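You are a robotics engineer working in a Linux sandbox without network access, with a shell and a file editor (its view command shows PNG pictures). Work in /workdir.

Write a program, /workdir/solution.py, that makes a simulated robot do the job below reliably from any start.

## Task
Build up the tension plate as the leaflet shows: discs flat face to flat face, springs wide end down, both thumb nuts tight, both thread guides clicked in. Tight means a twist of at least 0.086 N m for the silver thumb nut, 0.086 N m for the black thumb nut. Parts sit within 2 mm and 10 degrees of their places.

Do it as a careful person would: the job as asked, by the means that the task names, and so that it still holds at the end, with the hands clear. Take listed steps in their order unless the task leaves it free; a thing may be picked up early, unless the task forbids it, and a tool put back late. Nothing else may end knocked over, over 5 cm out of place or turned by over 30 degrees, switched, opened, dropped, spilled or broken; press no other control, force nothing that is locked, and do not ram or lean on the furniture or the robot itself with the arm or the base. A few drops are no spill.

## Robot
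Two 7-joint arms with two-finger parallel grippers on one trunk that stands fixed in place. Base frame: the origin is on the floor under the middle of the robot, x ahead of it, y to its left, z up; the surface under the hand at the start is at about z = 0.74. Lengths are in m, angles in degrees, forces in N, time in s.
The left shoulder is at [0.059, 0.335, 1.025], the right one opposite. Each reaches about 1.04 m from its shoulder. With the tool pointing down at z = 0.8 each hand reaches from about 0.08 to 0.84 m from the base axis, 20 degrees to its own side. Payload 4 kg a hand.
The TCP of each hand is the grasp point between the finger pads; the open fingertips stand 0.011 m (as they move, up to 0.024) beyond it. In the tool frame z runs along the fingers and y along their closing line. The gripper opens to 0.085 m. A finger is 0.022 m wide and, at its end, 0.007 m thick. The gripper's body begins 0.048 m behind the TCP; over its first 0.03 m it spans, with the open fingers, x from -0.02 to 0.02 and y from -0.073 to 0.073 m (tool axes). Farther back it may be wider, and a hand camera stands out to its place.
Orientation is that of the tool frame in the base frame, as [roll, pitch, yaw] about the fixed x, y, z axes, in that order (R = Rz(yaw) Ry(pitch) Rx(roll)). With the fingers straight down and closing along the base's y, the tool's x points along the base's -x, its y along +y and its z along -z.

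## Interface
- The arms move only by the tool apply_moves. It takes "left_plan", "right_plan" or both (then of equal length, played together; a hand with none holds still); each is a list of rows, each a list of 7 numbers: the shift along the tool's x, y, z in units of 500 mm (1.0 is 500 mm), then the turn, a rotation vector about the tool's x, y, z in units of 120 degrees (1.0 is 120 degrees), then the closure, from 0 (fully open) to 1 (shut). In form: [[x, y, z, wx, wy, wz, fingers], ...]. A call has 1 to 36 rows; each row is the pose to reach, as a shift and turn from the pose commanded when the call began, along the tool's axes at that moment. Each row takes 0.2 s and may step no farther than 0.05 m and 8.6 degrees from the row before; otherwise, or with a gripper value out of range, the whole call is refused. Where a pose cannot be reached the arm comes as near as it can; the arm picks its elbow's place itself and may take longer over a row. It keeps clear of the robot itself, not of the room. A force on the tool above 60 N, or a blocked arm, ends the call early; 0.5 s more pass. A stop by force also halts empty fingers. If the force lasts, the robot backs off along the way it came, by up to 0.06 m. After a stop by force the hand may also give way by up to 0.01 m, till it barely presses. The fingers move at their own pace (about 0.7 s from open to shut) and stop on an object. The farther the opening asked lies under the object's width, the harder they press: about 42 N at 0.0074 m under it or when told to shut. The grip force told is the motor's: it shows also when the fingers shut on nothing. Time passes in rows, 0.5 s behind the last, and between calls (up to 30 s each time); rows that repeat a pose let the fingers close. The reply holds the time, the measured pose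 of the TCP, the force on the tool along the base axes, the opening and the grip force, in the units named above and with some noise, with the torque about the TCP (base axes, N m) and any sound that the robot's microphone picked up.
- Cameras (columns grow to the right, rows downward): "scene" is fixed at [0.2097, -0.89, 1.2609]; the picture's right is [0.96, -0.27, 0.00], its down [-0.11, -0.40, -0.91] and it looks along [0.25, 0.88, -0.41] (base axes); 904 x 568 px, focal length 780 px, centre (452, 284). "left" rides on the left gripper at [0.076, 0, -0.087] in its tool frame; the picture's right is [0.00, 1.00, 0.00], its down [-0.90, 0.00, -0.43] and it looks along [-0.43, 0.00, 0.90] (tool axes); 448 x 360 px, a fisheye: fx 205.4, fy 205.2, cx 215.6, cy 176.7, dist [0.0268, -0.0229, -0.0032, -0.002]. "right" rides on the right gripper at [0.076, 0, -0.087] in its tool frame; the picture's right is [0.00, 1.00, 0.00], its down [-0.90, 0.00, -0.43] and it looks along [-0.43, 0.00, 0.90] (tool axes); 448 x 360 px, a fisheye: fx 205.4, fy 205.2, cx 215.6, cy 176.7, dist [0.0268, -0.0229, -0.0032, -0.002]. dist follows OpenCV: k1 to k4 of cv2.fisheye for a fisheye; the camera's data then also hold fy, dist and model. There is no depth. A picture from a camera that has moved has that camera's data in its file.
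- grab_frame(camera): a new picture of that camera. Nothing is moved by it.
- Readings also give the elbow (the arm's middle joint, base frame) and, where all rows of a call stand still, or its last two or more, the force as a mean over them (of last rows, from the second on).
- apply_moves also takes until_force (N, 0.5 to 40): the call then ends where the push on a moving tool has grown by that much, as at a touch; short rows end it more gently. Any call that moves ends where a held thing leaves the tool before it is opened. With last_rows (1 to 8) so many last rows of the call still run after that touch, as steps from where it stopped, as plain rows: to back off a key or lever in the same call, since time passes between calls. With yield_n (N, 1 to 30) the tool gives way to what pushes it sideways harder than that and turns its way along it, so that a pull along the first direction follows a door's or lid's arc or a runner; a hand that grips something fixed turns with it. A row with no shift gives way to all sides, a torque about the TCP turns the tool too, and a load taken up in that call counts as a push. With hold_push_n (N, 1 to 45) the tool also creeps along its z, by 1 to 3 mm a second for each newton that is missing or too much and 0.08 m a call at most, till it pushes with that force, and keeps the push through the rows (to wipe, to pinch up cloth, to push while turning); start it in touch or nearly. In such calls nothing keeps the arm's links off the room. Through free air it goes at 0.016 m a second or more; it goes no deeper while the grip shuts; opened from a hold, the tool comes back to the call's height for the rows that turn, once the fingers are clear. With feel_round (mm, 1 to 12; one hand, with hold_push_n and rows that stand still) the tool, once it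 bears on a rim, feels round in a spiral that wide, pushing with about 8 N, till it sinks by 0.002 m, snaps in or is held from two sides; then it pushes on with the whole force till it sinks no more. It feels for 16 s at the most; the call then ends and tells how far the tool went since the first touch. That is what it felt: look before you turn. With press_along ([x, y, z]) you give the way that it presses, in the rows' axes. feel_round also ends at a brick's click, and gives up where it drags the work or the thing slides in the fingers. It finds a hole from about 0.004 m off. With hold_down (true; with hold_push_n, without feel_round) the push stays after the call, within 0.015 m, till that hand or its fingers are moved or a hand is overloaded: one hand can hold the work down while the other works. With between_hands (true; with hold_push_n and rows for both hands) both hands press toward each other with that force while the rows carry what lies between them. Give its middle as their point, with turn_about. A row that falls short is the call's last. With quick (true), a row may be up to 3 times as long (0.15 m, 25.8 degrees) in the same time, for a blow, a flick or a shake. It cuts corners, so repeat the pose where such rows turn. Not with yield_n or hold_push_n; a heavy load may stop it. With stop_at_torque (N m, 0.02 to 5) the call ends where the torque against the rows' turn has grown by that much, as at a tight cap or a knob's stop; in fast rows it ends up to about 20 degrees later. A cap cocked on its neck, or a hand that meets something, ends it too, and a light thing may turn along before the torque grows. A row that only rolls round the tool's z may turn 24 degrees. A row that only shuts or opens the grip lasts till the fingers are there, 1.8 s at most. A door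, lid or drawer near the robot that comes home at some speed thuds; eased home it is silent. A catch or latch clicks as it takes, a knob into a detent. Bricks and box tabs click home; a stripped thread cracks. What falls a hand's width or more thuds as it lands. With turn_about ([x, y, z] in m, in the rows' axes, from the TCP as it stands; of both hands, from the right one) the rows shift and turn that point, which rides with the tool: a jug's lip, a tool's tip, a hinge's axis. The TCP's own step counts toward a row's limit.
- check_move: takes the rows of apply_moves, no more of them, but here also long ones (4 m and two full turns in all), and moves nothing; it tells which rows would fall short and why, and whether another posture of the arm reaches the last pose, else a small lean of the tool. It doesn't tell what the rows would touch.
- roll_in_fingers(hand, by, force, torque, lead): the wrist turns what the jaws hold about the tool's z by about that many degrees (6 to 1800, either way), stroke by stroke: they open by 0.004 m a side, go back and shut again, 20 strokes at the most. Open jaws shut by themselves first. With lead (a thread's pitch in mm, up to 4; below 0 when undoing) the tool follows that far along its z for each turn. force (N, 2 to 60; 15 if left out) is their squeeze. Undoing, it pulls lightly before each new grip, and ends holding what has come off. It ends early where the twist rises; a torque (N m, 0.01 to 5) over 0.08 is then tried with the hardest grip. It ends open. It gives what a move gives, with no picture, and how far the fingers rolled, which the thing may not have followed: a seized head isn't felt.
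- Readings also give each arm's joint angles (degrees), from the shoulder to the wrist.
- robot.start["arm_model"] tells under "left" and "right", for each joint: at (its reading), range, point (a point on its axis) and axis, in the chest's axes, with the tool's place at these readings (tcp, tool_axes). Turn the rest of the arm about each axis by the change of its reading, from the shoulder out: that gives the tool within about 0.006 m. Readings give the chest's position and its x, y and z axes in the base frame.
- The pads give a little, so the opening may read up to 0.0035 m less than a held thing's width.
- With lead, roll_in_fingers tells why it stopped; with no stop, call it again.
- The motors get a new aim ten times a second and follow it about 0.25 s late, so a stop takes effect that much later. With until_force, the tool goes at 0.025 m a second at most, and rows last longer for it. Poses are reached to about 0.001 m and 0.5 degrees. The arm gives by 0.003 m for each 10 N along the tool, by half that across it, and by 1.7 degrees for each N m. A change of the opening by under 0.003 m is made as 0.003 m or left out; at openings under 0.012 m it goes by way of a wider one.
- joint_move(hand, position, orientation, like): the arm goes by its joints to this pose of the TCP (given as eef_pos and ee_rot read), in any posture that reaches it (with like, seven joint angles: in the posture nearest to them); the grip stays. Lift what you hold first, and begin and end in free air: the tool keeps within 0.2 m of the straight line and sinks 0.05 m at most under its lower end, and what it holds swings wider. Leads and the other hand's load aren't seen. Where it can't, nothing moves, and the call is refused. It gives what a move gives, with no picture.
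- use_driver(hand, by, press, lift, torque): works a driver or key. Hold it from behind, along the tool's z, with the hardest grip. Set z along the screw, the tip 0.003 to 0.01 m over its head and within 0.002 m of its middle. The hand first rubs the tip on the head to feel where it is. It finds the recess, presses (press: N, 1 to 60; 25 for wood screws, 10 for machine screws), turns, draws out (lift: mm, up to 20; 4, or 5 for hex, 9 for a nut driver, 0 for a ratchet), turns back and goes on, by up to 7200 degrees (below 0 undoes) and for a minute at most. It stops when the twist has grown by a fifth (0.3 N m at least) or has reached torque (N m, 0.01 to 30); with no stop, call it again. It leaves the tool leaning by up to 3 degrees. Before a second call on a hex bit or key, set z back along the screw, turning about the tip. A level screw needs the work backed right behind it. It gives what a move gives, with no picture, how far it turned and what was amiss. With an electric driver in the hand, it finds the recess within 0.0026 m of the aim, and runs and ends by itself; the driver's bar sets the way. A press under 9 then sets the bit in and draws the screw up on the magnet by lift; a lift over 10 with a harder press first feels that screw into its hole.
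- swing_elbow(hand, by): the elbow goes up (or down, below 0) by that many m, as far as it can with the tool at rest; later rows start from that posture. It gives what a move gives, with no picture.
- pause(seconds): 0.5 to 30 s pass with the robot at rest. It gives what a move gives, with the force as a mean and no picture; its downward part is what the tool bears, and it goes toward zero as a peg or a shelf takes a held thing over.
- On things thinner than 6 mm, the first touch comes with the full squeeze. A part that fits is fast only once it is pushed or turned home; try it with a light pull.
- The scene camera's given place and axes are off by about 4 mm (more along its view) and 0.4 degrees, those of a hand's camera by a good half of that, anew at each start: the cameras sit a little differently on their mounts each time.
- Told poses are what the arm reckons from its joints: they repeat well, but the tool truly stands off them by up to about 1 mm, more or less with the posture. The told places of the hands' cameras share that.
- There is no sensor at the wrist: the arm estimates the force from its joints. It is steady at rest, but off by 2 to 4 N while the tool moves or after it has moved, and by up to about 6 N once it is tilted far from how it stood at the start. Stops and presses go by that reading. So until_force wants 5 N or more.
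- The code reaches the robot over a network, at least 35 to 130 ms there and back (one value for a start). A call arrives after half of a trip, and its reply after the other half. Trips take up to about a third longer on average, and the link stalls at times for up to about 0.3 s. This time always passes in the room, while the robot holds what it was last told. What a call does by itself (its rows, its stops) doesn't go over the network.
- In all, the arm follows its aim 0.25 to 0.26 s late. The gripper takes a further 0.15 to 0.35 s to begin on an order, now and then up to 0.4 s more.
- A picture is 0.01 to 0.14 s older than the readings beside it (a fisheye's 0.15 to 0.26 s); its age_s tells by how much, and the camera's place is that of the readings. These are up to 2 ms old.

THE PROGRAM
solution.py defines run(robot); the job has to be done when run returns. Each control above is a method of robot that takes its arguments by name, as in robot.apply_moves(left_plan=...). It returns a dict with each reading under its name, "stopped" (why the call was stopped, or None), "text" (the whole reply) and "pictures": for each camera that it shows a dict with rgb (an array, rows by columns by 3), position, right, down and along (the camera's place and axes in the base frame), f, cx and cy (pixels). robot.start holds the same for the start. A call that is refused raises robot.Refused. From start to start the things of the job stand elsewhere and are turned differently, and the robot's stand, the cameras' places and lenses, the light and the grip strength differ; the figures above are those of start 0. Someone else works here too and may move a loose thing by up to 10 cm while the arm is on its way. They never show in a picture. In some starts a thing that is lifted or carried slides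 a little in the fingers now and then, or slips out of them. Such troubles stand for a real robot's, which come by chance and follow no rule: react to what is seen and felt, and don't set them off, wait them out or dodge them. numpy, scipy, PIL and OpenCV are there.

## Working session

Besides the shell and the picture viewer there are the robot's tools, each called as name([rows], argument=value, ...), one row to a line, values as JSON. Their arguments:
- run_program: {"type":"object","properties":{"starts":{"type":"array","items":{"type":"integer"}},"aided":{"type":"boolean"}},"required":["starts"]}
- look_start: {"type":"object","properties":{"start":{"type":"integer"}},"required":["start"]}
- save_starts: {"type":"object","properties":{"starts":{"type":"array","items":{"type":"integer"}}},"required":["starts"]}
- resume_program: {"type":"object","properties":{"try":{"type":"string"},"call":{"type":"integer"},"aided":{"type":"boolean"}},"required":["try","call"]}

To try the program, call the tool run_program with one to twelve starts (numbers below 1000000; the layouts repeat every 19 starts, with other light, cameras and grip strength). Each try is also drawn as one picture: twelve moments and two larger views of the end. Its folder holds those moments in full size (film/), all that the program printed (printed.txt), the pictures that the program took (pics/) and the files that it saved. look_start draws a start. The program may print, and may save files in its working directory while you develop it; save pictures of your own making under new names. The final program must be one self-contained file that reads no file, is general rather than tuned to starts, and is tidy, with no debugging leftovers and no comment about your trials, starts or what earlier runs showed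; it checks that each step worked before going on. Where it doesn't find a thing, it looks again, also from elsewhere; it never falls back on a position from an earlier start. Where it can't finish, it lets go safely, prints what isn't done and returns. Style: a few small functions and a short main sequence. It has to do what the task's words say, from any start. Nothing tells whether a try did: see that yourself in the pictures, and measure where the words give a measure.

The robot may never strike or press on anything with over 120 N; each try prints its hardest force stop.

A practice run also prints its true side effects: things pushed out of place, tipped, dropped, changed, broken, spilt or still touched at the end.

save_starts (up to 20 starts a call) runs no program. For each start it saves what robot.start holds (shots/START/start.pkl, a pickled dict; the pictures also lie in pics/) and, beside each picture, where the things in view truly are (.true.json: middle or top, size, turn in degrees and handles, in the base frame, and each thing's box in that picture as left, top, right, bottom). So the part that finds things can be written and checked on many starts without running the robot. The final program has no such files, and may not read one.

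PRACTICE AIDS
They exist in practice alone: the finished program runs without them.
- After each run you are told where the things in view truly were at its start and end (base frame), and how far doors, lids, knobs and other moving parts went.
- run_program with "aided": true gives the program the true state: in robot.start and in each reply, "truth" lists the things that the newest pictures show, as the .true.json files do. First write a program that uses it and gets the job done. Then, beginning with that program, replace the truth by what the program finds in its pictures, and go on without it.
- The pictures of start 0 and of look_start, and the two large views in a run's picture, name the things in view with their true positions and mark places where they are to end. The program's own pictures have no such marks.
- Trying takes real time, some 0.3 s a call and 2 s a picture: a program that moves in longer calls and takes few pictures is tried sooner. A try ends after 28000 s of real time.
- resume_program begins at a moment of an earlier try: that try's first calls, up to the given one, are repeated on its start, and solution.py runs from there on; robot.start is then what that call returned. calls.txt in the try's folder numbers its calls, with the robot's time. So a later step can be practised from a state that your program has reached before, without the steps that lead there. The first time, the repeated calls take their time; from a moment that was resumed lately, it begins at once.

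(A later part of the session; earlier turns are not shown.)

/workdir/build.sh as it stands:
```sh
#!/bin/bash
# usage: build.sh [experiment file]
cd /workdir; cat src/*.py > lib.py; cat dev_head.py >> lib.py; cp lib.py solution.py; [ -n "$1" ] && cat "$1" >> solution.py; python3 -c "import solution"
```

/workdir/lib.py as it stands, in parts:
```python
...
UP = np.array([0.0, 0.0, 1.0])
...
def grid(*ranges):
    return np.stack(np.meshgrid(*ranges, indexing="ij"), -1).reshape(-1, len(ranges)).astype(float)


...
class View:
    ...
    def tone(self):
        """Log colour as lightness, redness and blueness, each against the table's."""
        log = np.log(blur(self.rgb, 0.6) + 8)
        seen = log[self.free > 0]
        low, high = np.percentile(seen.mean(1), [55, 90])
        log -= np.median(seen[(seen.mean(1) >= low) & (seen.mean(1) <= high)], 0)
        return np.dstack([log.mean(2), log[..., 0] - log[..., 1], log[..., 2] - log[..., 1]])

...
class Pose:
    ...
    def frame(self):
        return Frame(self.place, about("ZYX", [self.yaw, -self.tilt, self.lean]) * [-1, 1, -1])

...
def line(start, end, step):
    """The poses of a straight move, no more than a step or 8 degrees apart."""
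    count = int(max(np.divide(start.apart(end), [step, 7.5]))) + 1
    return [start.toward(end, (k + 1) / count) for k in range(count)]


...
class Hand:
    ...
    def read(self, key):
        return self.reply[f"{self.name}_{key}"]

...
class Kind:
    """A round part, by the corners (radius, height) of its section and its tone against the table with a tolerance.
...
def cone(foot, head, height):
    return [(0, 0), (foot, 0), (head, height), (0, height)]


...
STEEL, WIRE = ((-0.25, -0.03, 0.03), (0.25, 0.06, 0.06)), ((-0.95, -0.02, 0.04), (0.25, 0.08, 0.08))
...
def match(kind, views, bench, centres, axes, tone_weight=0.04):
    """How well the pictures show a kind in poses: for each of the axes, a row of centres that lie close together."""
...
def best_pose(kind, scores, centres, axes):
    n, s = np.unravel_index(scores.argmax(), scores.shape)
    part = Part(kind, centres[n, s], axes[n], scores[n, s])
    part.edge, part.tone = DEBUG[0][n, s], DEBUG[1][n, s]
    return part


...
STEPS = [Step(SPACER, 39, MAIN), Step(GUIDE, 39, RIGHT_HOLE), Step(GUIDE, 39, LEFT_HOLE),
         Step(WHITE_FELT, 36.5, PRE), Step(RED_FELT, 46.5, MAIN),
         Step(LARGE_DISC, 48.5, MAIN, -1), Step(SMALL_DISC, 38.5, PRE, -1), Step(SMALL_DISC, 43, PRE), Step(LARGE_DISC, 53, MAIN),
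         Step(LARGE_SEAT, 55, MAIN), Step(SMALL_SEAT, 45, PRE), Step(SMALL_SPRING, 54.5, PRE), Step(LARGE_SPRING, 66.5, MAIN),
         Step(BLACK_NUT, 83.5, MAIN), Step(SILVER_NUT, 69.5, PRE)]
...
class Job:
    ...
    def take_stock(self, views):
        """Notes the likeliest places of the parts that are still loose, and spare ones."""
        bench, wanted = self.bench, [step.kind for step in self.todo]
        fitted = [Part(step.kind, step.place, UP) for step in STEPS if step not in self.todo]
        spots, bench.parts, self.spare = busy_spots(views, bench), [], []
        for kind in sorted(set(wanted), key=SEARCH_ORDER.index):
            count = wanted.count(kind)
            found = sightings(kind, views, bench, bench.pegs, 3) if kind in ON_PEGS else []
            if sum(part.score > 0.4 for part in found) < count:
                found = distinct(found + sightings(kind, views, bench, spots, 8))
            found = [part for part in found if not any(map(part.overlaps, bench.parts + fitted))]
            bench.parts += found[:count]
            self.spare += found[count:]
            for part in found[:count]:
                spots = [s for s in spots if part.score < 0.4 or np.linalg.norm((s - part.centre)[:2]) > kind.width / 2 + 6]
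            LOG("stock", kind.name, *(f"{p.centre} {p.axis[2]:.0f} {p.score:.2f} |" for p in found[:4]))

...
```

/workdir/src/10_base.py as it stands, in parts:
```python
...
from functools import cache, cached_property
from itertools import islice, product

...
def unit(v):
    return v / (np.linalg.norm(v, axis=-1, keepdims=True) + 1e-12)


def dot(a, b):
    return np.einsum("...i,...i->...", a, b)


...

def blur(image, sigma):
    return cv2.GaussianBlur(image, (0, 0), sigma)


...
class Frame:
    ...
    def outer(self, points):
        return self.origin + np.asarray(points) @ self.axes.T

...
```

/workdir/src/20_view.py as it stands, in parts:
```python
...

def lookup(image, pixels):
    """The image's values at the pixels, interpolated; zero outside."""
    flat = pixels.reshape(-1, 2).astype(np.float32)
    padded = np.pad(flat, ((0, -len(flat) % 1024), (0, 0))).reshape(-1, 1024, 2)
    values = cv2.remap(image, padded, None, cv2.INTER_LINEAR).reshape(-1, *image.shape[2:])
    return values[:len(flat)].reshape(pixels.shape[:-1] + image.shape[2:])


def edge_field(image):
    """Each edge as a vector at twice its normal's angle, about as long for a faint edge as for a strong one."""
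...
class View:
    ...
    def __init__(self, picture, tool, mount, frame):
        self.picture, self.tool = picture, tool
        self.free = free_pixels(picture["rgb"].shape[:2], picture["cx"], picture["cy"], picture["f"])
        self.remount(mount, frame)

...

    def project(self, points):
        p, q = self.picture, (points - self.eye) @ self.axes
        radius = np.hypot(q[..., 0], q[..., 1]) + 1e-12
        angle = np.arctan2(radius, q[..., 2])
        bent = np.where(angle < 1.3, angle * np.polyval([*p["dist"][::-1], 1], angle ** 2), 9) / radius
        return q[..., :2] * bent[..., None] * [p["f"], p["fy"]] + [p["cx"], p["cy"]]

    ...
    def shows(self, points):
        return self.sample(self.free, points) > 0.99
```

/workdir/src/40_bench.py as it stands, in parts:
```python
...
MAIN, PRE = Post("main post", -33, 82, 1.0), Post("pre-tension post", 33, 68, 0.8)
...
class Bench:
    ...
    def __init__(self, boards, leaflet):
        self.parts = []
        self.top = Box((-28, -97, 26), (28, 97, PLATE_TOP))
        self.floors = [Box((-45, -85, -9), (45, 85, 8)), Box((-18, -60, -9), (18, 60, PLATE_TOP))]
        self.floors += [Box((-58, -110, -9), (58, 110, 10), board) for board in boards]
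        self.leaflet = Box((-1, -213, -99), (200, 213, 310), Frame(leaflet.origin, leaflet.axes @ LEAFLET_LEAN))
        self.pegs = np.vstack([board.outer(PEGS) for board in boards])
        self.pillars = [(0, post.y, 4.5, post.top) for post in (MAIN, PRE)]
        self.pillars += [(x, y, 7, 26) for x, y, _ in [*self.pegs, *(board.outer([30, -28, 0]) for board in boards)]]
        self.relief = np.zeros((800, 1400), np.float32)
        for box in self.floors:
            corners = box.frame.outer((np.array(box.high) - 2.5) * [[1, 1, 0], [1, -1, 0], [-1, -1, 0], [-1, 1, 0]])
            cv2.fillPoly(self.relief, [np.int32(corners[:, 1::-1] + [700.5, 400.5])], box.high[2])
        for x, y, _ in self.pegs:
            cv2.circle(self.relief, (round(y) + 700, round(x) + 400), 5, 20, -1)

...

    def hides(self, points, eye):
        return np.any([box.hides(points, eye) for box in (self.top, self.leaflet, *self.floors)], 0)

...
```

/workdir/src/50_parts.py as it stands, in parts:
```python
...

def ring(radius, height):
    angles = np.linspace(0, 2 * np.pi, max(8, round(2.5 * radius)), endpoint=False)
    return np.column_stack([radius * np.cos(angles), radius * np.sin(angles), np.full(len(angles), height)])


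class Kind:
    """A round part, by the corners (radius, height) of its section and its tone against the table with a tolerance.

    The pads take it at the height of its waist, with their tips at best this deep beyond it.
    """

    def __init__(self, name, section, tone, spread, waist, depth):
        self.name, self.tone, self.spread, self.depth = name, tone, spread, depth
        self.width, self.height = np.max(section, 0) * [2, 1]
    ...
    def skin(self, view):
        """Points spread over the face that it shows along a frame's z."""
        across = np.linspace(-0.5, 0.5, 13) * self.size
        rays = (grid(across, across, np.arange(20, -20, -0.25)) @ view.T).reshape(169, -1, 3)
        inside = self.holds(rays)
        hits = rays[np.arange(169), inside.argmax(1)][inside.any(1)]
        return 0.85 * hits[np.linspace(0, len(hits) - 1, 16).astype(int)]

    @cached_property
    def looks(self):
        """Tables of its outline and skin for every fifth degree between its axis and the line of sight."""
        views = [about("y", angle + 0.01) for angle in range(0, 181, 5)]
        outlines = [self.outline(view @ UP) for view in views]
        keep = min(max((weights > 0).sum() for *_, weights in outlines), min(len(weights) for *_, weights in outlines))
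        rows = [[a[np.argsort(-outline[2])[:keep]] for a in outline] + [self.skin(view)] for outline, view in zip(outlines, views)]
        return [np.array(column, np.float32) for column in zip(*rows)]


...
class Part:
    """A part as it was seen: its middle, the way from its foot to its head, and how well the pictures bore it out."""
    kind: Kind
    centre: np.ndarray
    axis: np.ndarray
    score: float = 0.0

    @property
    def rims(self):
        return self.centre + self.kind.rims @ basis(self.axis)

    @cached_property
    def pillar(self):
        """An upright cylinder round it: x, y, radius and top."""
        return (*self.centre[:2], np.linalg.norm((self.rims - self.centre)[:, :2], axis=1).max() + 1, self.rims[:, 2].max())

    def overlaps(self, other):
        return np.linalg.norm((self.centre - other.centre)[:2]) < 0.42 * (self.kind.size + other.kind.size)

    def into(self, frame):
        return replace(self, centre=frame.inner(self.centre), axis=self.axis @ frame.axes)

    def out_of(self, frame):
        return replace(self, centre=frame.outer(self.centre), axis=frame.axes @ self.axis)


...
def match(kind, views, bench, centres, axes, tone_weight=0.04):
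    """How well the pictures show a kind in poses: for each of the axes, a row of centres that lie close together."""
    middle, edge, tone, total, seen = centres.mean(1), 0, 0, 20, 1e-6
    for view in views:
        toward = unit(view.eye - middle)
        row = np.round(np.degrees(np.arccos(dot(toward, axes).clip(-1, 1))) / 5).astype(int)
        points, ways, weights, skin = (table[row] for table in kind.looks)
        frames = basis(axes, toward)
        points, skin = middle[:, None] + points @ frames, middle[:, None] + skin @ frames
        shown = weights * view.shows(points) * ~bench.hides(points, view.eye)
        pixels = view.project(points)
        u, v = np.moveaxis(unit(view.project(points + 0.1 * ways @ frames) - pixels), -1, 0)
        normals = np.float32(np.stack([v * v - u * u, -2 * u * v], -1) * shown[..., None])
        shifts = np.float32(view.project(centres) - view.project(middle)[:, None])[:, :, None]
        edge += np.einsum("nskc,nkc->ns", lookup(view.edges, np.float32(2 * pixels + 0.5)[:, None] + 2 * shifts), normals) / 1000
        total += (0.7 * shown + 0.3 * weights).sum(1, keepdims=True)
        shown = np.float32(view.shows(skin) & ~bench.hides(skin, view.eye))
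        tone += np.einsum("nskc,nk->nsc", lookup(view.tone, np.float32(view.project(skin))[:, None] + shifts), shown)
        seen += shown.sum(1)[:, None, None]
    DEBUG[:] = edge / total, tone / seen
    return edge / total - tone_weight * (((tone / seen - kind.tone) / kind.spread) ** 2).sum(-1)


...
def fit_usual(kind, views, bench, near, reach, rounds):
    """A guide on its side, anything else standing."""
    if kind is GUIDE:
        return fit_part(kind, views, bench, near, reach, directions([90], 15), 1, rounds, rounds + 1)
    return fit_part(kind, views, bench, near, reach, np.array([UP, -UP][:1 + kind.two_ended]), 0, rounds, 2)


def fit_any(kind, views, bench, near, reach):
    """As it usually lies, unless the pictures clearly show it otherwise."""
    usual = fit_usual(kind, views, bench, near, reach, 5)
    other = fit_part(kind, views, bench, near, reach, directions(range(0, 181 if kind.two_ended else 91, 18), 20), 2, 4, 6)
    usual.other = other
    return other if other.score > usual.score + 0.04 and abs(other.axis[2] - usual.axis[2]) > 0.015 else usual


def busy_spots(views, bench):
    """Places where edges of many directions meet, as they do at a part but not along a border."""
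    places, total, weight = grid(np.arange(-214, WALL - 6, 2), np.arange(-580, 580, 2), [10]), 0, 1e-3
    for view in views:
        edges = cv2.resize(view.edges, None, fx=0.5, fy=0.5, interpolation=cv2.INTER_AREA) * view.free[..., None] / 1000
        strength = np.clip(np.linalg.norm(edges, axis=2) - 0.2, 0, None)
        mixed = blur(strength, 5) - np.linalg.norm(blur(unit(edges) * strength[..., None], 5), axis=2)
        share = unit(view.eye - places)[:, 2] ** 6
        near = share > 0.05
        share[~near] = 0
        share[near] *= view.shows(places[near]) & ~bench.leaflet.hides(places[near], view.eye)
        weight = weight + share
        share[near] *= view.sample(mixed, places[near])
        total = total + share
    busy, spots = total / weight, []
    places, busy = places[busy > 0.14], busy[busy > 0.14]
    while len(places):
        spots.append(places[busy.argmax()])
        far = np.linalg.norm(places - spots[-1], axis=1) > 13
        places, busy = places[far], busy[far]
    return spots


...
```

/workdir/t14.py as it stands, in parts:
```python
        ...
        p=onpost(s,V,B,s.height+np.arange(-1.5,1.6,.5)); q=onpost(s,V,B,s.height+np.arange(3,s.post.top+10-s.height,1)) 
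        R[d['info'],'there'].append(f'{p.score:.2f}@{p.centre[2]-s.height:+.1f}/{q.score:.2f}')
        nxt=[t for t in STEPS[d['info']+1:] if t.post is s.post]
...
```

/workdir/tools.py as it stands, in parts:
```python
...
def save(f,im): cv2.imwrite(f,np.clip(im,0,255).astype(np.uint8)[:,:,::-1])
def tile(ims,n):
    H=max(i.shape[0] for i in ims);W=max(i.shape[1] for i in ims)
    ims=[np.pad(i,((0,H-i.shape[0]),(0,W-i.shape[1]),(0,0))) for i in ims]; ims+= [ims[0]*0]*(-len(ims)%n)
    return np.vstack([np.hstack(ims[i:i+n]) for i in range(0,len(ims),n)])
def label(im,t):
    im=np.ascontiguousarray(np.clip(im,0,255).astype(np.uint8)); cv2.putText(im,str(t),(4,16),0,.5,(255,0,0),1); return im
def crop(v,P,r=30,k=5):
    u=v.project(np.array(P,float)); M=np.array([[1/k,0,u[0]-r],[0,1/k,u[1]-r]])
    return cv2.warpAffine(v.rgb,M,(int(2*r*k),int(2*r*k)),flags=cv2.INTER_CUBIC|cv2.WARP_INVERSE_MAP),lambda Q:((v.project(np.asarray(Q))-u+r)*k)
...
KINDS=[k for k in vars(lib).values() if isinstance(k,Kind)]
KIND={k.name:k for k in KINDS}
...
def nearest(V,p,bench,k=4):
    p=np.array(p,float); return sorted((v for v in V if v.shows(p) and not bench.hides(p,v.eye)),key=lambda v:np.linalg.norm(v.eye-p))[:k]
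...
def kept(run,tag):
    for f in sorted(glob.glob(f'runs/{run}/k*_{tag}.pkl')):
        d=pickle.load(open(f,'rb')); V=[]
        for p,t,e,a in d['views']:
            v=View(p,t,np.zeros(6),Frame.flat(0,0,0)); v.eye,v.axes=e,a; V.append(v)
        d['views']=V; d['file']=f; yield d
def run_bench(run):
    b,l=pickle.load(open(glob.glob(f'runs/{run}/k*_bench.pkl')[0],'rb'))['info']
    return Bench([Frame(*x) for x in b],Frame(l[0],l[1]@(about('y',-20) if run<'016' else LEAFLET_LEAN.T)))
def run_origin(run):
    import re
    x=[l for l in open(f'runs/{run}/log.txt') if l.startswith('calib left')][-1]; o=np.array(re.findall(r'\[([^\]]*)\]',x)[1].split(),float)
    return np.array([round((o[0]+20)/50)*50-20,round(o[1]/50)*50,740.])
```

```bash
cd /workdir; cat > t16.py <<'E'
from tools import *
import collections
def onpost(step,V,B,zs,sense=None):
    k=step.kind
    centres=np.array([step.place*[1,1,0]+grid([-.6,0,.6],[-.6,0,.6],[z]) for z in zs]); axes=np.tile(UP*(sense or step.sense),(len(zs),1))
    return best_pose(k,match(k,V,B,centres,axes),centres,axes)
R=collections.defaultdict(list)
for run in sorted(glob.glob('runs/016_*')):
    run=run[5:]; B=run_bench(run)
    for d in kept(run,'post'):
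        s=STEPS[d['info']]; V=d['views']
        p=onpost(s,V,B,s.height+np.arange(-1.5,1.6,.5)); q=onpost(s,V,B,s.height+np.arange(3,s.post.top+10-s.height,1)) 
        R[d['info'],'there'].append(f'{p.score:.2f}@{p.centre[2]-s.height:+.1f}/{q.score:.2f}')
        nxt=[t for t in STEPS[d['info']+1:] if t.post is s.post]
        if nxt: t=nxt[0]; p=onpost(t,V,B,t.height+np.arange(-1.5,1.6,.5)); R[STEPS.index(t),'absent'].append(f'{p.score:.2f}')
for k in sorted(R): print(k,STEPS[k[0]].kind.name,' '.join(R[k]))
ims=[]
for d in kept('016_start10','post'):
    s=STEPS[d['info']]
    ims+= [label(crop(v,[0,s.post.y,58],42,2.2)[0],d['info']) for v in d['views'][::2]]
save('v/a.png',tile(ims,8))
E
python3 t16.py
```

```text
(0, 'there') blue spacer barrel 0.67@+0.0/0.17 0.70@+0.5/0.18 0.80@+0.5/0.21 0.67@+0.5/0.28 0.75@+1.0/0.32 0.60@+1.0/0.24 0.65@+0.0/0.15 0.76@+1.0/0.30
(1, 'there') thread guide 0.36@+1.0/0.12 0.40@+0.5/0.11 0.40@+0.5/0.10 0.46@+1.0/0.21 0.32@+0.5/0.08 0.35@+0.0/0.04 0.52@+0.0/0.22
(2, 'there') thread guide 0.42@+0.0/0.24 0.33@+0.5/0.13 0.36@+0.5/0.18 0.32@+0.5/0.12 0.22@-1.0/0.15 0.38@-1.0/0.18
(3, 'there') white felt washer 0.35@+0.0/0.02 0.34@+0.5/0.08 0.28@+0.5/0.07 0.31@+0.0/0.06 0.27@-0.5/-0.01 0.21@-1.0/0.11
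(4, 'absent') red felt washer -1.85 -2.02 -2.00 -1.93 -2.11 -1.92 -1.79 -2.05
(4, 'there') red felt washer 0.42@+0.5/0.09 0.54@+0.5/0.08 0.58@+0.5/0.10 0.43@+0.5/0.03 0.47@+0.0/0.07 0.55@+0.5/0.02
(5, 'absent') large tension disc -6.83 -6.30 -6.96 -6.50 -6.26 -6.96
(5, 'there') large tension disc 0.40@+0.5/0.05 0.41@+0.0/0.06 0.42@+0.0/0.03 0.35@+0.0/0.04 0.34@-0.5/0.04 0.46@+0.0/0.13
(6, 'absent') small tension disc 0.09 0.11 0.10 0.11 0.12 0.08
(6, 'there') small tension disc 0.28@+0.5/0.00 0.30@+0.5/0.04 0.30@+1.0/0.09 0.37@+0.5/0.10 0.23@+0.0/-0.01 0.34@+0.5/0.12
(7, 'absent') small tension disc 0.05 0.06 0.08 0.09 0.03 0.11
(7, 'there') small tension disc 0.19@-0.5/0.03 0.18@+0.5/0.06 0.16@+0.5/0.02 0.18@+0.0/0.08 0.19@-0.5/-0.00 0.22@+0.5/0.10
(8, 'absent') large tension disc 0.16 0.13 0.14 0.08 0.12 0.13
(8, 'there') large tension disc 0.43@+0.5/0.09 0.37@+0.5/0.03 0.44@+0.5/0.05 0.28@+0.0/0.00 0.38@+0.0/0.09 0.31@+0.5/-0.01
(9, 'absent') large spring seat -0.72 -0.75 -0.67 -0.73 -0.76 -0.76
(9, 'there') large spring seat 0.34@+0.0/-0.10 0.40@+0.0/-0.08 0.43@+0.0/-0.08 0.38@+0.0/-0.11 0.33@-0.5/-0.11 0.56@+0.0/-0.08
(10, 'absent') small spring seat -0.66 -0.77 -0.70 -0.76 -0.72 -0.74
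(10, 'there') small spring seat 0.39@+0.0/-0.06 0.42@-0.5/-0.05 0.40@+0.5/0.04 0.43@+0.0/0.07 0.44@-0.5/-0.09 0.40@+0.0/0.00
(11, 'absent') small beehive spring -0.28 -0.28 -0.47 -0.30 -0.28 -0.42
(11, 'there') small beehive spring 0.37@+0.0/0.15 0.36@-0.5/0.13 0.41@-1.0/0.12 0.35@-1.0/0.14 0.40@-0.5/0.11
(12, 'absent') large beehive spring -0.31 -0.35 -0.35 -0.27 -0.32 -0.35
(12, 'there') large beehive spring 0.29@+0.0/0.08 0.33@+0.0/0.07 0.31@-0.5/0.06 0.23@-0.5/0.08 0.45@+0.0/0.12
(13, 'absent') black thumb nut -0.40 -0.61 -0.54 -0.53 -0.78
(13, 'there') black thumb nut 0.62@+0.0/0.27 0.64@+0.0/0.22 0.51@+0.5/0.23 0.52@+0.0/0.25 0.71@+0.5/0.30
(14, 'absent') silver thumb nut -0.10 0.02 -0.02 -0.05 -0.02
(14, 'there') silver thumb nut 0.45@+0.0/0.10 0.42@+0.5/0.12 0.45@+0.0/0.12 0.42@+0.0/0.12 0.52@+0.5/0.25
```

View /workdir/v/a.png

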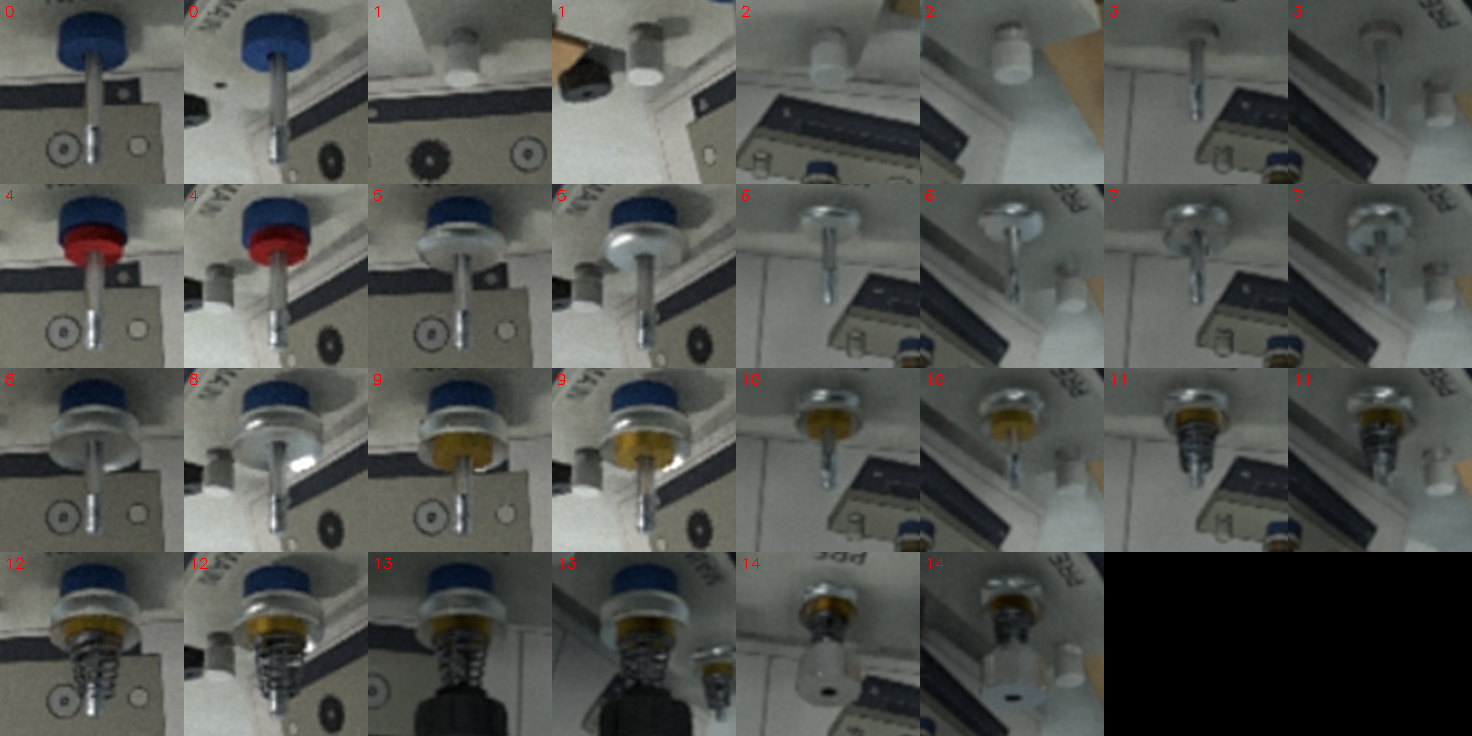

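```bash
cd /workdir; cat > t17.py <<'E'
from tools import *
import collections
def onpost(step,V,B,zs,tw,sense=None):
    k=step.kind
    centres=np.array([step.place*[1,1,0]+grid([-.6,0,.6],[-.6,0,.6],[z]) for z in zs]); axes=np.tile(UP*(sense or step.sense),(len(zs),1))
    return best_pose(k,match(k,V,B,centres,axes,tw),centres,axes)
R=collections.defaultdict(list)
for run in sorted(glob.glob('runs/016_*')):
    run=run[5:]; B=run_bench(run)
    for d in kept(run,'post'):
        s=STEPS[d['info']]; V=d['views']
        if d['info'] in (3,5,6,7,8,12,2):
            p=onpost(s,V,B,s.height+np.arange(-1,1.1,.5),0.04)
            R[d['info'],'there'].append(f'{p.score:.2f}({p.edge:.2f} {p.tone[0]:+.2f} {p.tone[1]:+.2f} {p.tone[2]:+.2f})')
        nxt=[t for t in STEPS[d['info']+1:] if t.post is s.post]
        if nxt and STEPS.index(nxt[0]) in (6,7,8): t=nxt[0]; p=onpost(t,V,B,t.height+np.arange(-1,1.1,.5),0.04); R[STEPS.index(t),'absent'].append(f'{p.score:.2f}({p.edge:.2f})')
for k in sorted(R): print(k,STEPS[k[0]].kind.name,' '.join(R[k]))
print()
for run in sorted(glob.glob('runs/016_*')):
    run=run[5:]; o=run_origin(run); out=[]
    for d in kept(run,'held'):
        i,c,a,to,ta=d['info']; s=STEPS[i]; p=to+ta@c
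        T=[np.array(t['centre'])*1000-o for t in d['truth'] if t['name']==s.kind.name]
        if not T: out.append(f'{i}:-'); continue
        t=min(T,key=lambda t:np.linalg.norm(t-p)); e=(t-p)@ta
        out.append(f'{i}:{e[0]:+.1f},{e[1]:+.1f},{e[2]:+.1f}')
    print(run,' '.join(out))
E
python3 t17.py
```

```text
(2, 'there') thread guide 0.42(0.42 -0.18 +0.01 -0.01) 0.33(0.35 -0.28 +0.00 -0.01) 0.36(0.36 -0.22 +0.00 -0.01) 0.32(0.36 -0.38 -0.01 -0.01) 0.22(0.24 -0.29 -0.00 -0.01) 0.38(0.39 -0.01 +0.02 -0.01)
(3, 'there') white felt washer 0.35(0.43 -0.52 +0.01 -0.02) 0.34(0.44 -0.53 +0.01 -0.02) 0.28(0.30 -0.34 +0.02 -0.02) 0.31(0.45 -0.62 -0.00 -0.02) 0.27(0.33 -0.46 +0.01 -0.02) 0.21(0.23 -0.33 +0.03 -0.02)
(5, 'there') large tension disc 0.40(0.41 -0.32 -0.02 +0.01) 0.41(0.41 -0.28 -0.03 +0.01) 0.42(0.42 -0.27 -0.02 +0.01) 0.35(0.35 -0.30 -0.02 +0.01) 0.34(0.35 -0.26 -0.02 +0.01) 0.46(0.47 -0.17 -0.01 +0.01)
(6, 'absent') small tension disc 0.09(0.17) 0.11(0.19) 0.10(0.16) 0.11(0.21) 0.12(0.19) 0.07(0.14)
(6, 'there') small tension disc 0.28(0.29 -0.28 -0.02 +0.01) 0.30(0.31 -0.24 -0.02 +0.01) 0.30(0.31 -0.20 -0.01 +0.01) 0.37(0.37 -0.31 -0.03 +0.01) 0.23(0.24 -0.32 -0.03 +0.01) 0.34(0.35 -0.18 -0.02 +0.01)
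(7, 'absent') small tension disc 0.05(0.07) 0.06(0.08) 0.08(0.11) 0.09(0.11) 0.02(0.05) 0.07(0.09)
(7, 'there') small tension disc 0.19(0.24 -0.50 -0.01 +0.00) 0.18(0.21 -0.44 -0.02 +0.01) 0.16(0.18 -0.37 -0.01 +0.00) 0.18(0.21 -0.44 -0.02 +0.01) 0.19(0.23 -0.46 -0.02 +0.00) 0.22(0.24 -0.36 -0.02 +0.01)
(8, 'absent') large tension disc 0.16(0.18) 0.13(0.14) 0.13(0.15) 0.07(0.09) 0.11(0.13) 0.12(0.15)
(8, 'there') large tension disc 0.43(0.46 -0.42 -0.02 +0.00) 0.37(0.38 -0.33 -0.03 +0.01) 0.44(0.46 -0.33 -0.01 +0.00) 0.28(0.31 -0.40 -0.02 +0.00) 0.38(0.39 -0.27 -0.02 +0.01) 0.31(0.33 -0.26 -0.01 +0.00)
(12, 'there') large beehive spring 0.29(0.29 -1.00 -0.01 +0.02) 0.33(0.34 -0.82 -0.02 +0.02) 0.31(0.31 -1.02 -0.02 +0.02) 0.23(0.25 -0.76 -0.01 +0.03) 0.45(0.46 -0.87 -0.00 +0.01)

016_start10 0:+0.7,+0.6,+0.7 1:-0.5,-0.2,+0.0 2:-0.4,-0.4,+0.1 3:+0.7,-0.4,-0.3 4:+0.2,+0.4,-0.1 5:+0.2,+0.0,-0.3 6:+0.1,+0.1,+0.2 7:+0.5,+0.0,+0.0 8:-1.1,+0.6,-1.2 9:+0.0,+0.2,-0.8 10:+0.3,-0.9,+0.3 11:+0.8,-0.4,-0.0 12:+1.0,+0.6,-0.6 13:+0.4,-0.4,-0.4 14:-0.0,-0.3,-0.7
016_start11 0:+1.0,-0.7,+0.2 1:+0.6,-1.6,+2.0 2:-0.1,-0.0,+0.1 3:+0.8,+0.6,-0.3 4:+0.2,-1.2,+0.4 5:+0.1,-0.0,+0.6 6:+0.5,+1.0,+0.5 7:+0.3,+0.6,-0.5 8:+1.2,-0.5,+0.2 9:+0.2,-1.0,+0.9 10:-0.7,+0.3,+0.5 11:+0.3,+0.2,-0.1 12:-0.6,-0.0,-0.3 13:+0.5,+0.8,+0.2 14:-0.2,+0.6,-0.0
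016_start15 0:+0.6,-0.6,+0.1 1:-0.8,-0.3,+0.1 2:-3.2,-0.8,+0.3 3:-0.8,-0.1,-1.1 4:+0.5,+0.3,-1.1 5:-0.1,+0.1,+0.5 6:+0.2,+0.5,+0.6 7:-0.7,+0.8,+0.4 8:-0.1,-0.1,-0.7 9:-0.3,-0.5,-0.1 10:-0.2,+0.3,-0.0
016_start17 0:-0.2,+0.4,+0.7 1:-0.3,+0.7,+0.1
016_start18 0:-0.0,-0.0,-1.0 1:-1.1,+0.2,+0.2 2:-0.8,-0.7,-0.9
016_start3 0:-0.8,+0.2,+0.7 1:+1.0,-0.5,+1.4 2:+1.2,-1.1,-0.3 3:+1.2,+0.1,-0.7 4:-0.3,+0.0,-0.4 5:+0.0,+0.2,+0.1 6:+1.0,-0.6,-0.3 7:+0.3,-0.3,-0.6 8:-0.8,+0.0,-0.6 9:+0.1,+0.4,+0.1 10:+0.6,-0.1,+0.3 11:-0.0,+0.0,+0.5 12:+0.4,+0.9,-0.8 13:-0.7,+0.6,-0.2 14:-0.2,-0.1,-0.3
016_start5 0:-0.1,-0.8,-0.0 1:+0.1,-0.7,+0.0 2:-0.2,+1.1,-0.2 3:+0.3,+0.1,-0.1 4:-0.2,-0.3,+0.3 5:-0.3,+0.1,+0.2 6:+0.1,+0.8,+0.3 7:+0.9,+0.9,-0.5 8:-0.6,+0.3,-0.8 9:-0.9,-0.4,-0.6 10:+1.0,+0.3,-0.0 11:+0.3,+0.7,+0.2 12:-0.7,-1.0,-0.1 13:-0.6,-0.9,-0.2 14:+0.0,+0.9,+0.9
016_start9 0:-0.9,+0.3,-0.7 1:-0.8,+0.3,+0.7 2:-2.2,-2.3,+3.3 3:-2.3,-1.0,-0.8 4:+0.4,+0.2,-0.4 5:-0.2,+0.6,-0.2 6:-0.9,-0.8,-0.3 7:-0.1,-0.9,-0.1 8:-0.2,-0.1,-0.0 9:+0.2,+0.3,-1.0 10:-0.1,-0.2,+0.3 11:+0.1,-0.5,-0.7 12:-0.1,+0.2,-0.6 13:+0.5,+0.6,+0.3 14:+1.2,+0.5,+0.6
```

```bash
cd /workdir
cp -r src old/src_016
python3 - <<'E'
import re
p='src/20_view.py'; s=open(p).read()
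s=s.replace('''        self.picture, self.tool = picture, tool
''','''        self.picture, self.tool, self.known_edges = picture, tool, None
''')
old=s[s.index('    @cached_property\n    def edges(self):'):s.index('    def project(')]
new='''    def edges(self, bench):
        """The edge field at twice the picture's size, in thousandths, less what the bench's own borders explain."""
        if self.kept_edges is None:
            edges = edge_field(blur(cv2.resize(self.rgb, None, fx=2, fy=2, interpolation=cv2.INTER_CUBIC), 1.0))
            pieces, known = bench.borders[self.shows(bench.borders).all(1)], np.zeros_like(edges)
            for start, end in 2 * self.project(pieces[~bench.hides(pieces.mean(1), self.eye)]) + 0.5:
                u, v = unit(end - start)
                cv2.line(known, np.int32(start.round()), np.int32(end.round()), (v * v - u * u, -2 * u * v), THICK)
            self.kept_edges = np.int16(1000 * (edges - dot(edges, known).clip(0)[..., None] * known))
        return self.kept_edges

'''
s=s.replace(old,new).replace('self.known_edges','self.kept_edges')
s=s.replace('def lookup(','THICK = 7\n\n\ndef lookup(')
open(p,'w').write(s)
p='src/10_base.py'; s=open(p).read()
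s=s.replace('''    def hides(self, points, eye):''','''    @property
    def borders(self):
        """Its edges above the table, as the ends of short pieces."""
        corners = grid(*zip(np.maximum(self.low, [-np.inf, -np.inf, 0]), self.high))
        lines = [np.linspace(a, b, int(np.abs(b - a).max() / 8) + 2) for a, b in combinations(corners, 2) if (a != b).sum() == 1]
        return self.frame.outer(np.vstack([np.stack([ends[:-1], ends[1:]], 1) for ends in lines]))

    def hides(self, points, eye):''').replace('import islice,','import combinations, islice,')
open(p,'w').write(s)
p='src/40_bench.py'; s=open(p).read()
s=s.replace('''        self.pegs = np.vstack''','''        self.borders = np.vstack([box.borders for box in (self.top, self.leaflet, *self.floors)])
        self.pegs = np.vstack''')
open(p,'w').write(s)
p='src/50_parts.py'; s=open(p).read()
s=s.replace('lookup(view.edges,','lookup(view.edges(bench),').replace('cv2.resize(view.edges,','cv2.resize(view.edges(bench),')
open(p,'w').write(s)
E
./build.sh; cat > t18.py <<'E'
from tools import *
run='016_start15'; B=run_bench(run); ims=[]
for d in list(kept(run,'close'))[-3:-1]:
    for v in d['views'][:3]:
        e=np.linalg.norm(v.edges(B),axis=2)/4; im=cv2.resize(v.rgb,None,fx=2,fy=2)*.6; im[...,0]+=e*.6
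        for a,b in 2*v.project(B.borders[v.shows(B.borders).all(1)&~B.hides(B.borders.mean(1),v.eye)])+.5: cv2.line(im,np.int32(a),np.int32(b),(0,255,0),1)
        ims.append(im[80:560,200:700])
save('v/a.png',tile(ims,3))
E
python3 t18.py
```

```text
(no output)
```

View /workdir/v/a.png

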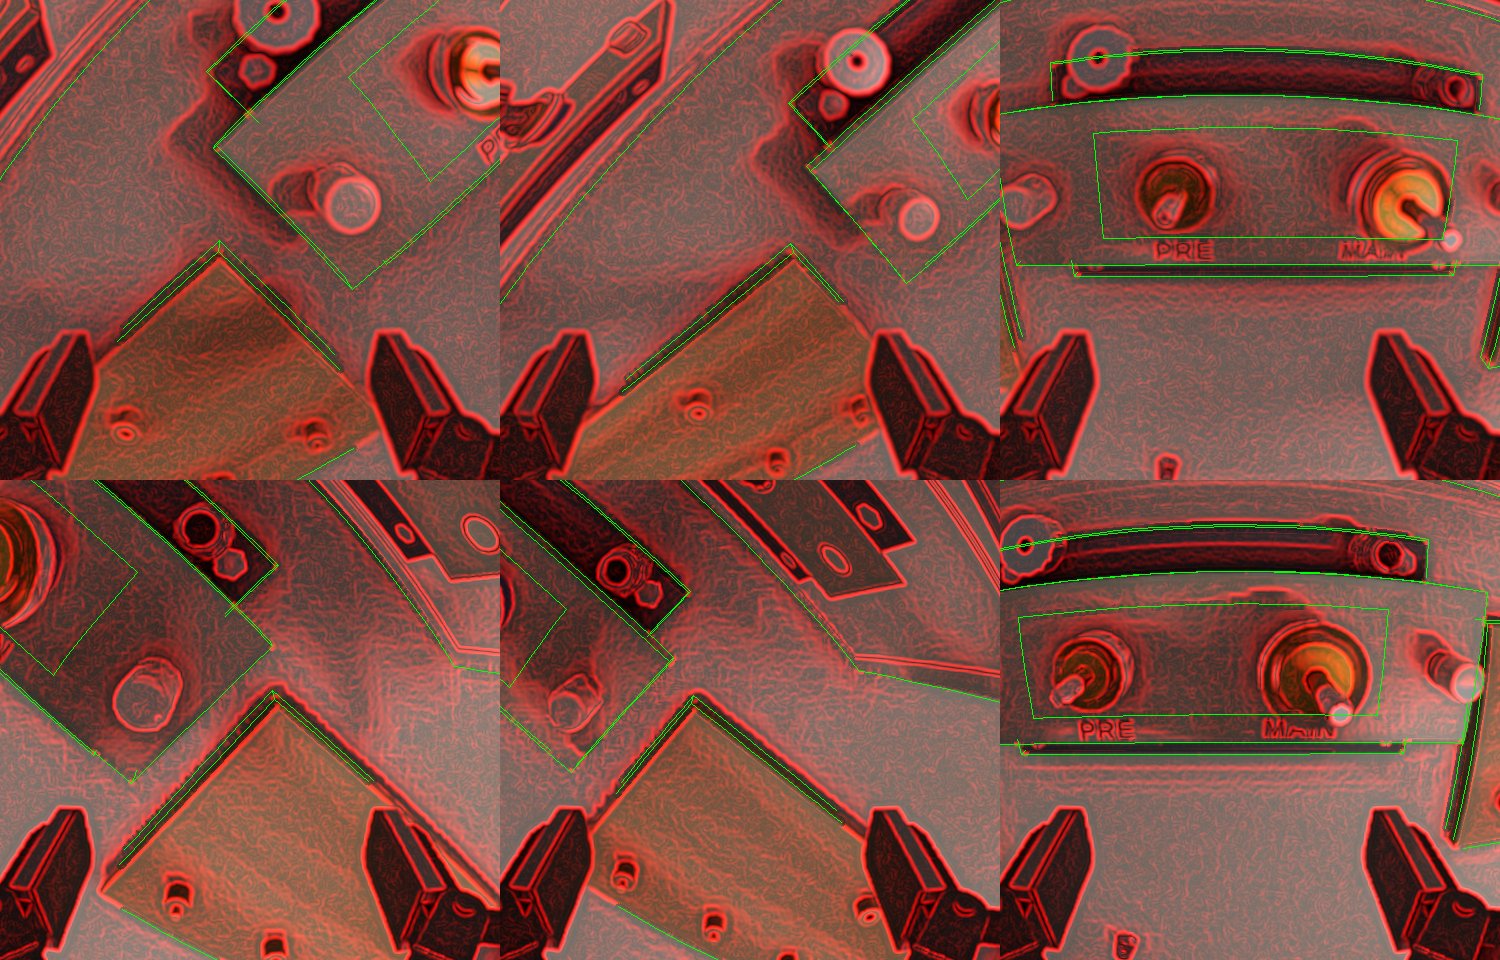

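```bash
cd /workdir; sed -i 's/Box((-18, -60, -9), (18, 60, PLATE_TOP))/Box((-18, -60, -9), (18, 60, 32))/' src/40_bench.py; ./build.sh; cat > t19.py <<'E'
from tools import *
run='016_start15'; B=run_bench(run); ims=[]
D=list(kept(run,'close'))[-14:]
for sx,sy in ((1,-1),(1,1),(-1,-1),(-1,1)):
    p=np.array([35*sx,75*sy,10.]); V=nearest([v for d in D for v in d['views']],p,B,14); R=[]
    for r in (4,4.5,5,5.5):
      for h in (2,3,4,5,6):
        k=Kind('b',cone(r,r,h),*WIRE,1,1); c=(p*[1,1,0]+grid(np.arange(-3,3.1,.5),np.arange(-3,3.1,.5),[8+h/2]))[None]
        q=best_pose(k,match(k,V,B,c,UP[None],0),c,UP[None]); R.append((round(float(q.score),2),r,h,q.centre))
    print(sorted(R,key=lambda r:-r[0])[:3])
    ims+=[crop(v,p,22,4)[0]*1.6 for v in V[::2]]
save('v/a.png',tile(ims,7))
E
python3 t19.py
```

```text
[(0.52, 4.5, 3, array([ 35. , -74.5,   9.5])), (0.51, 4.5, 2, array([ 35. , -74.5,   9. ])), (0.49, 4.5, 4, array([ 35. , -74.5,  10. ]))]
[(0.7, 4.5, 3, array([35. , 74. ,  9.5])), (0.68, 4.5, 2, array([35., 74.,  9.])), (0.68, 4.5, 4, array([35., 74., 10.]))]
[(0.68, 4.5, 3, array([-35. , -74. ,   9.5])), (0.66, 4.5, 2, array([-34.5, -74.5,   9. ])), (0.63, 4, 2, array([-35. , -74.5,   9. ]))]
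[(0.63, 4.5, 3, array([-35.5,  74. ,   9.5])), (0.61, 4.5, 2, array([-35.,  74.,   9.])), (0.6, 4.5, 4, array([-35.5,  74. ,  10. ]))]
```

View /workdir/v/a.png

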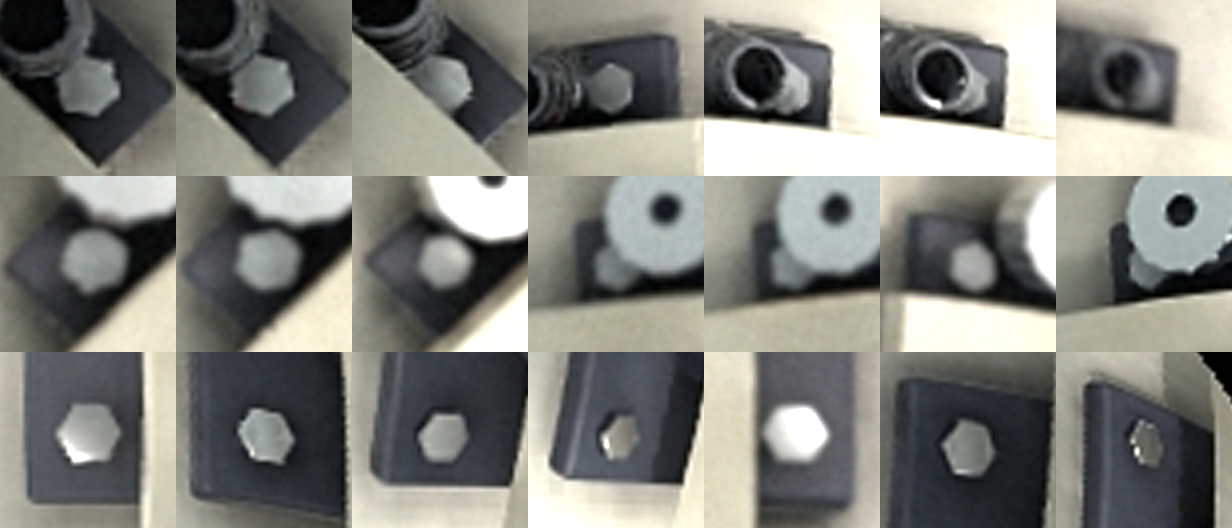

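```bash
cd /workdir; python3 - <<'E'
p='src/40_bench.py'; s=open(p).read()
s=s.replace('''        self.borders = np.vstack([box.borders for box in (self.top, self.leaflet, *self.floors)])
''','''        self.borders = np.vstack([box.borders for box in (self.top, self.leaflet, *self.floors)]
                                 + [bolt + np.stack([ring(4.6, 0), np.roll(ring(4.6, 0), 1, 0)], 1) for bolt in BOLTS])
''').replace('''[22])
''','''[22])
BOLTS = grid([-35, 35], [-74, 74], [10.5])
''',1).replace('''for post in (MAIN, PRE)]
''','''for post in (MAIN, PRE)] + [(x, y, 4.5, z) for x, y, z in BOLTS]
''',1)
open(p,'w').write(s)
p='src/50_parts.py'; s=open(p).read()
a=s.index('def ring('); b=s.index('class Kind')
r=s[a:b]; s=s[:a]+s[b:]; open(p,'w').write(s)
p='src/10_base.py'; s=open(p).read()
s=s.replace('def blur(',r+'def blur('); open(p,'w').write(s)
E
./build.sh; cat > t20.py <<'E'
# rescoring of stored close looks; args: shard nshards
from tools import *
lib.LOG=lambda *a:None
sh,n=int(sys.argv[1]),int(sys.argv[2]); pat=sys.argv[3] if len(sys.argv)>3 else '016'
for run in sorted(glob.glob(f'runs/{pat}_*'))[sh::n]:
    run=run[5:]; B=run_bench(run); o=run_origin(run)
    for d in kept(run,'close'):
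        name,g,c,a,s=d['info']; k=KIND[name]; V=d['views']
        p=fit_any(k,V,B,g,9)
        T=[(np.linalg.norm(np.array(t['centre'])*1000-o-p.centre),t['name']) for t in d['truth'] if t['name'] in KIND]
        e=min([t[0] for t in T if t[1]==name],default=99)
        riv=max((fit_usual(r,V,B,p.centre,4,2) for r in KINDS if r is not k),key=lambda q:q.score)
        print(run[4:],d['file'][-13:-10],'TRUE ' if e<3 else 'NEAR ' if e<15 else 'false',name.replace(' ','_'),f'{s:.2f} {p.score:.2f} e={e:.1f}',p.centre.round(),p.axis,'rival',riv.kind.name.replace(' ','_'),f'{riv.score:.2f}',flush=True)
E
(python3 t20.py 0 2 > o1 &  python3 t20.py 1 2 > o2; wait); cat o1 o2 | grep -v TRUE | cut -c1-150; cat o1 o2 | grep TRUE | awk '{k=$4; s[k]=s[k]" "$6"/"$NF} END{for(k in s) print k, s[k]}'
```

```text
start15 007 false thread_guide 0.11 0.06 e=117.5 [-33. -96.   6.] [-0.18 -0.98  0.  ] rival large_tension_disc 0.07
start15 012 false thread_guide 0.09 0.06 e=50.8 [-36. -97.   6.] [-0.04 -1.    0.  ] rival small_tension_disc 0.07
start15 042 false small_beehive_spring 0.33 0.19 e=251.5 [ 40. -73.  13.] [-0.99  0.01 -0.14] rival black_thumb_nut 0.09
start15 043 false small_beehive_spring 0.38 0.27 e=220.6 [44. 73. 15.] [ 0.01  0.85 -0.52] rival large_beehive_spring 0.07
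start15 045 false small_beehive_spring 0.36 0.13 e=251.3 [ 41. -71.  14.] [ 0.28 -0.9  -0.33] rival large_beehive_spring 0.05
start15 046 false small_beehive_spring 0.34 0.15 e=195.9 [-35. -80.  16.] [-0.07  0.81 -0.59] rival large_beehive_spring 0.08
start15 047 false small_beehive_spring 0.34 0.24 e=213.2 [36. 75. 14.] [-0.45  0.89 -0.12] rival large_beehive_spring 0.15
start15 049 false small_beehive_spring 0.27 0.14 e=251.9 [ 40. -74.  14.] [-0.98 -0.02 -0.17] rival large_beehive_spring 0.03
start15 050 false small_beehive_spring 0.38 0.24 e=217.1 [40. 76. 14.] [-0.2   0.97 -0.15] rival large_beehive_spring 0.14
start18 002 false blue_spacer_barrel 0.17 0.17 e=75.4 [-126. -225.    5.] [0. 0. 1.] rival large_tension_disc -0.25
start18 014 false thread_guide 0.11 0.10 e=171.5 [  97. -219.    6.] [-0.1 -1.   0. ] rival white_felt_washer 0.06
start18 015 false thread_guide 0.09 0.13 e=125.7 [  82. -174.   14.] [ 0.47 -0.36 -0.81] rival white_felt_washer 0.06
start18 016 false thread_guide 0.12 0.09 e=451.3 [ 39. 367.  12.] [0.94 0.34 0.  ] rival small_tension_disc 0.01
start18 017 false thread_guide 0.29 0.19 e=302.0 [ 94. 204.  13.] [0. 0. 1.] rival white_felt_washer 0.14
start18 019 false thread_guide 0.17 0.15 e=131.3 [  92. -170.    6.] [ 1.   -0.03  0.  ] rival small_tension_disc 0.01
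start18 020 false thread_guide 0.24 0.11 e=43.8 [-22. 101.   8.] [-0.03 -1.   -0.08] rival white_felt_washer 0.01
start18 021 false thread_guide 0.10 0.09 e=462.1 [ 46. 377.   6.] [-0.78 -0.63  0.  ] rival white_felt_washer 0.05
start18 023 false thread_guide 0.10 0.05 e=40.3 [ 17. -98.   6.] [0.06 1.   0.  ] rival large_tension_disc 0.06
start18 024 false thread_guide 0.22 0.10 e=39.0 [-12.  98.   6.] [ 0.09 -1.    0.  ] rival white_felt_washer 0.06
start18 025 false thread_guide 0.10 0.13 e=126.6 [  88. -167.    6.] [-1.   -0.02  0.  ] rival white_felt_washer 0.10
start18 027 false thread_guide 0.16 0.16 e=162.0 [ 100. -207.   13.] [ 0.03 -0.11  0.99] rival silver_thumb_nut 0.06
start18 028 false thread_guide 0.19 0.06 e=39.0 [11. 99.  6.] [ 0.15 -0.99  0.  ] rival small_tension_disc 0.03
start18 029 false thread_guide 0.12 0.11 e=460.9 [ 36. 376.   6.] [0.57 0.82 0.  ] rival white_felt_washer 0.02
start18 030 false thread_guide 0.19 0.07 e=25.9 [-26.  79.  40.] [1.   0.01 0.  ] rival large_beehive_spring 0.05
start17 005 false thread_guide 0.08 0.05 e=111.2 [-75. -71.  15.] [ 1.   -0.04  0.  ] rival large_tension_disc 0.02
start17 012 NEAR  thread_guide 0.53 0.54 e=7.1 [  0. -82.  47.] [ 0.01 -0.02 -1.  ] rival silver_thumb_nut 0.36
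start9 012 NEAR  white_felt_washer 0.82 0.82 e=3.7 [-40. 355.  22.] [0. 0. 1.] rival small_tension_disc 0.19
start9 042 false black_thumb_nut -0.95 -0.94 e=77.0 [-117. -387.    8.] [0. 0. 1.] rival thread_guide 0.03
small_tension_disc  0.65/0.30 0.56/0.29 0.67/0.35 0.61/0.34 0.60/0.56 0.65/0.39 0.60/0.36 0.67/0.30 0.59/0.31 0.68/0.38 0.61/0.35 0.76/0.31 0.60/0.34
silver_thumb_nut  0.53/0.32 0.54/0.38 0.53/0.31 0.61/0.38 0.90/0.39
small_spring_seat  0.62/0.30 0.58/0.32 0.60/0.36 0.65/0.29 0.64/0.35 0.60/0.34
black_thumb_nut  0.50/0.00 0.71/0.11 0.38/-0.05 0.64/0.12 0.74/0.12 0.55/0.08 0.82/0.19
large_tension_disc  0.68/0.42 0.81/0.39 0.84/0.49 0.98/0.49 0.72/0.43 0.91/0.41 0.75/0.49 0.89/0.44 0.69/0.47 0.81/0.41 0.88/0.43 0.95/0.42
red_felt_washer  0.68/-1.64 0.88/-1.52 0.65/-1.36 0.78/-1.42 0.68/-1.38 0.86/-1.54
blue_spacer_barrel  0.70/-1.68 0.97/-1.47 0.90/-1.46 0.57/-1.91 0.89/-1.27 0.93/-1.25 0.81/-1.42 1.00/-1.39
large_beehive_spring  0.67/0.37 0.64/0.31 0.85/0.39 0.71/0.36 0.60/0.21 0.82/0.42
small_beehive_spring  0.82/0.34 0.76/0.50 0.74/0.36 0.74/0.30 0.82/0.36 0.75/0.38
white_felt_washer  0.90/0.11 0.87/0.10 0.86/0.18 0.94/0.16 0.90/0.27
thread_guide  0.53/0.23 0.44/0.19 0.44/0.19 0.42/0.19 0.52/0.27 0.36/0.23 0.49/0.25 0.45/0.25 0.53/0.23 0.62/0.28 0.57/0.19 0.43/0.21 0.41/0.32 0.40/0.31 0.43/0.27 0.42/0.19 0.44/0.22 0.49/0.16 0.47/0.20 0.48/0.24 0.57/0.37 0.49/0.31 0.61/0.39 0.59/0.34 0.61/0.36 0.43/0.18 0.43/0.19 0.46/0.34 0.56/0.17 0.59/0.33 0.55/0.32
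large_spring_seat  0.74/0.28 0.93/0.29 0.69/0.23 0.81/0.28 0.74/0.27 0.87/0.25
```

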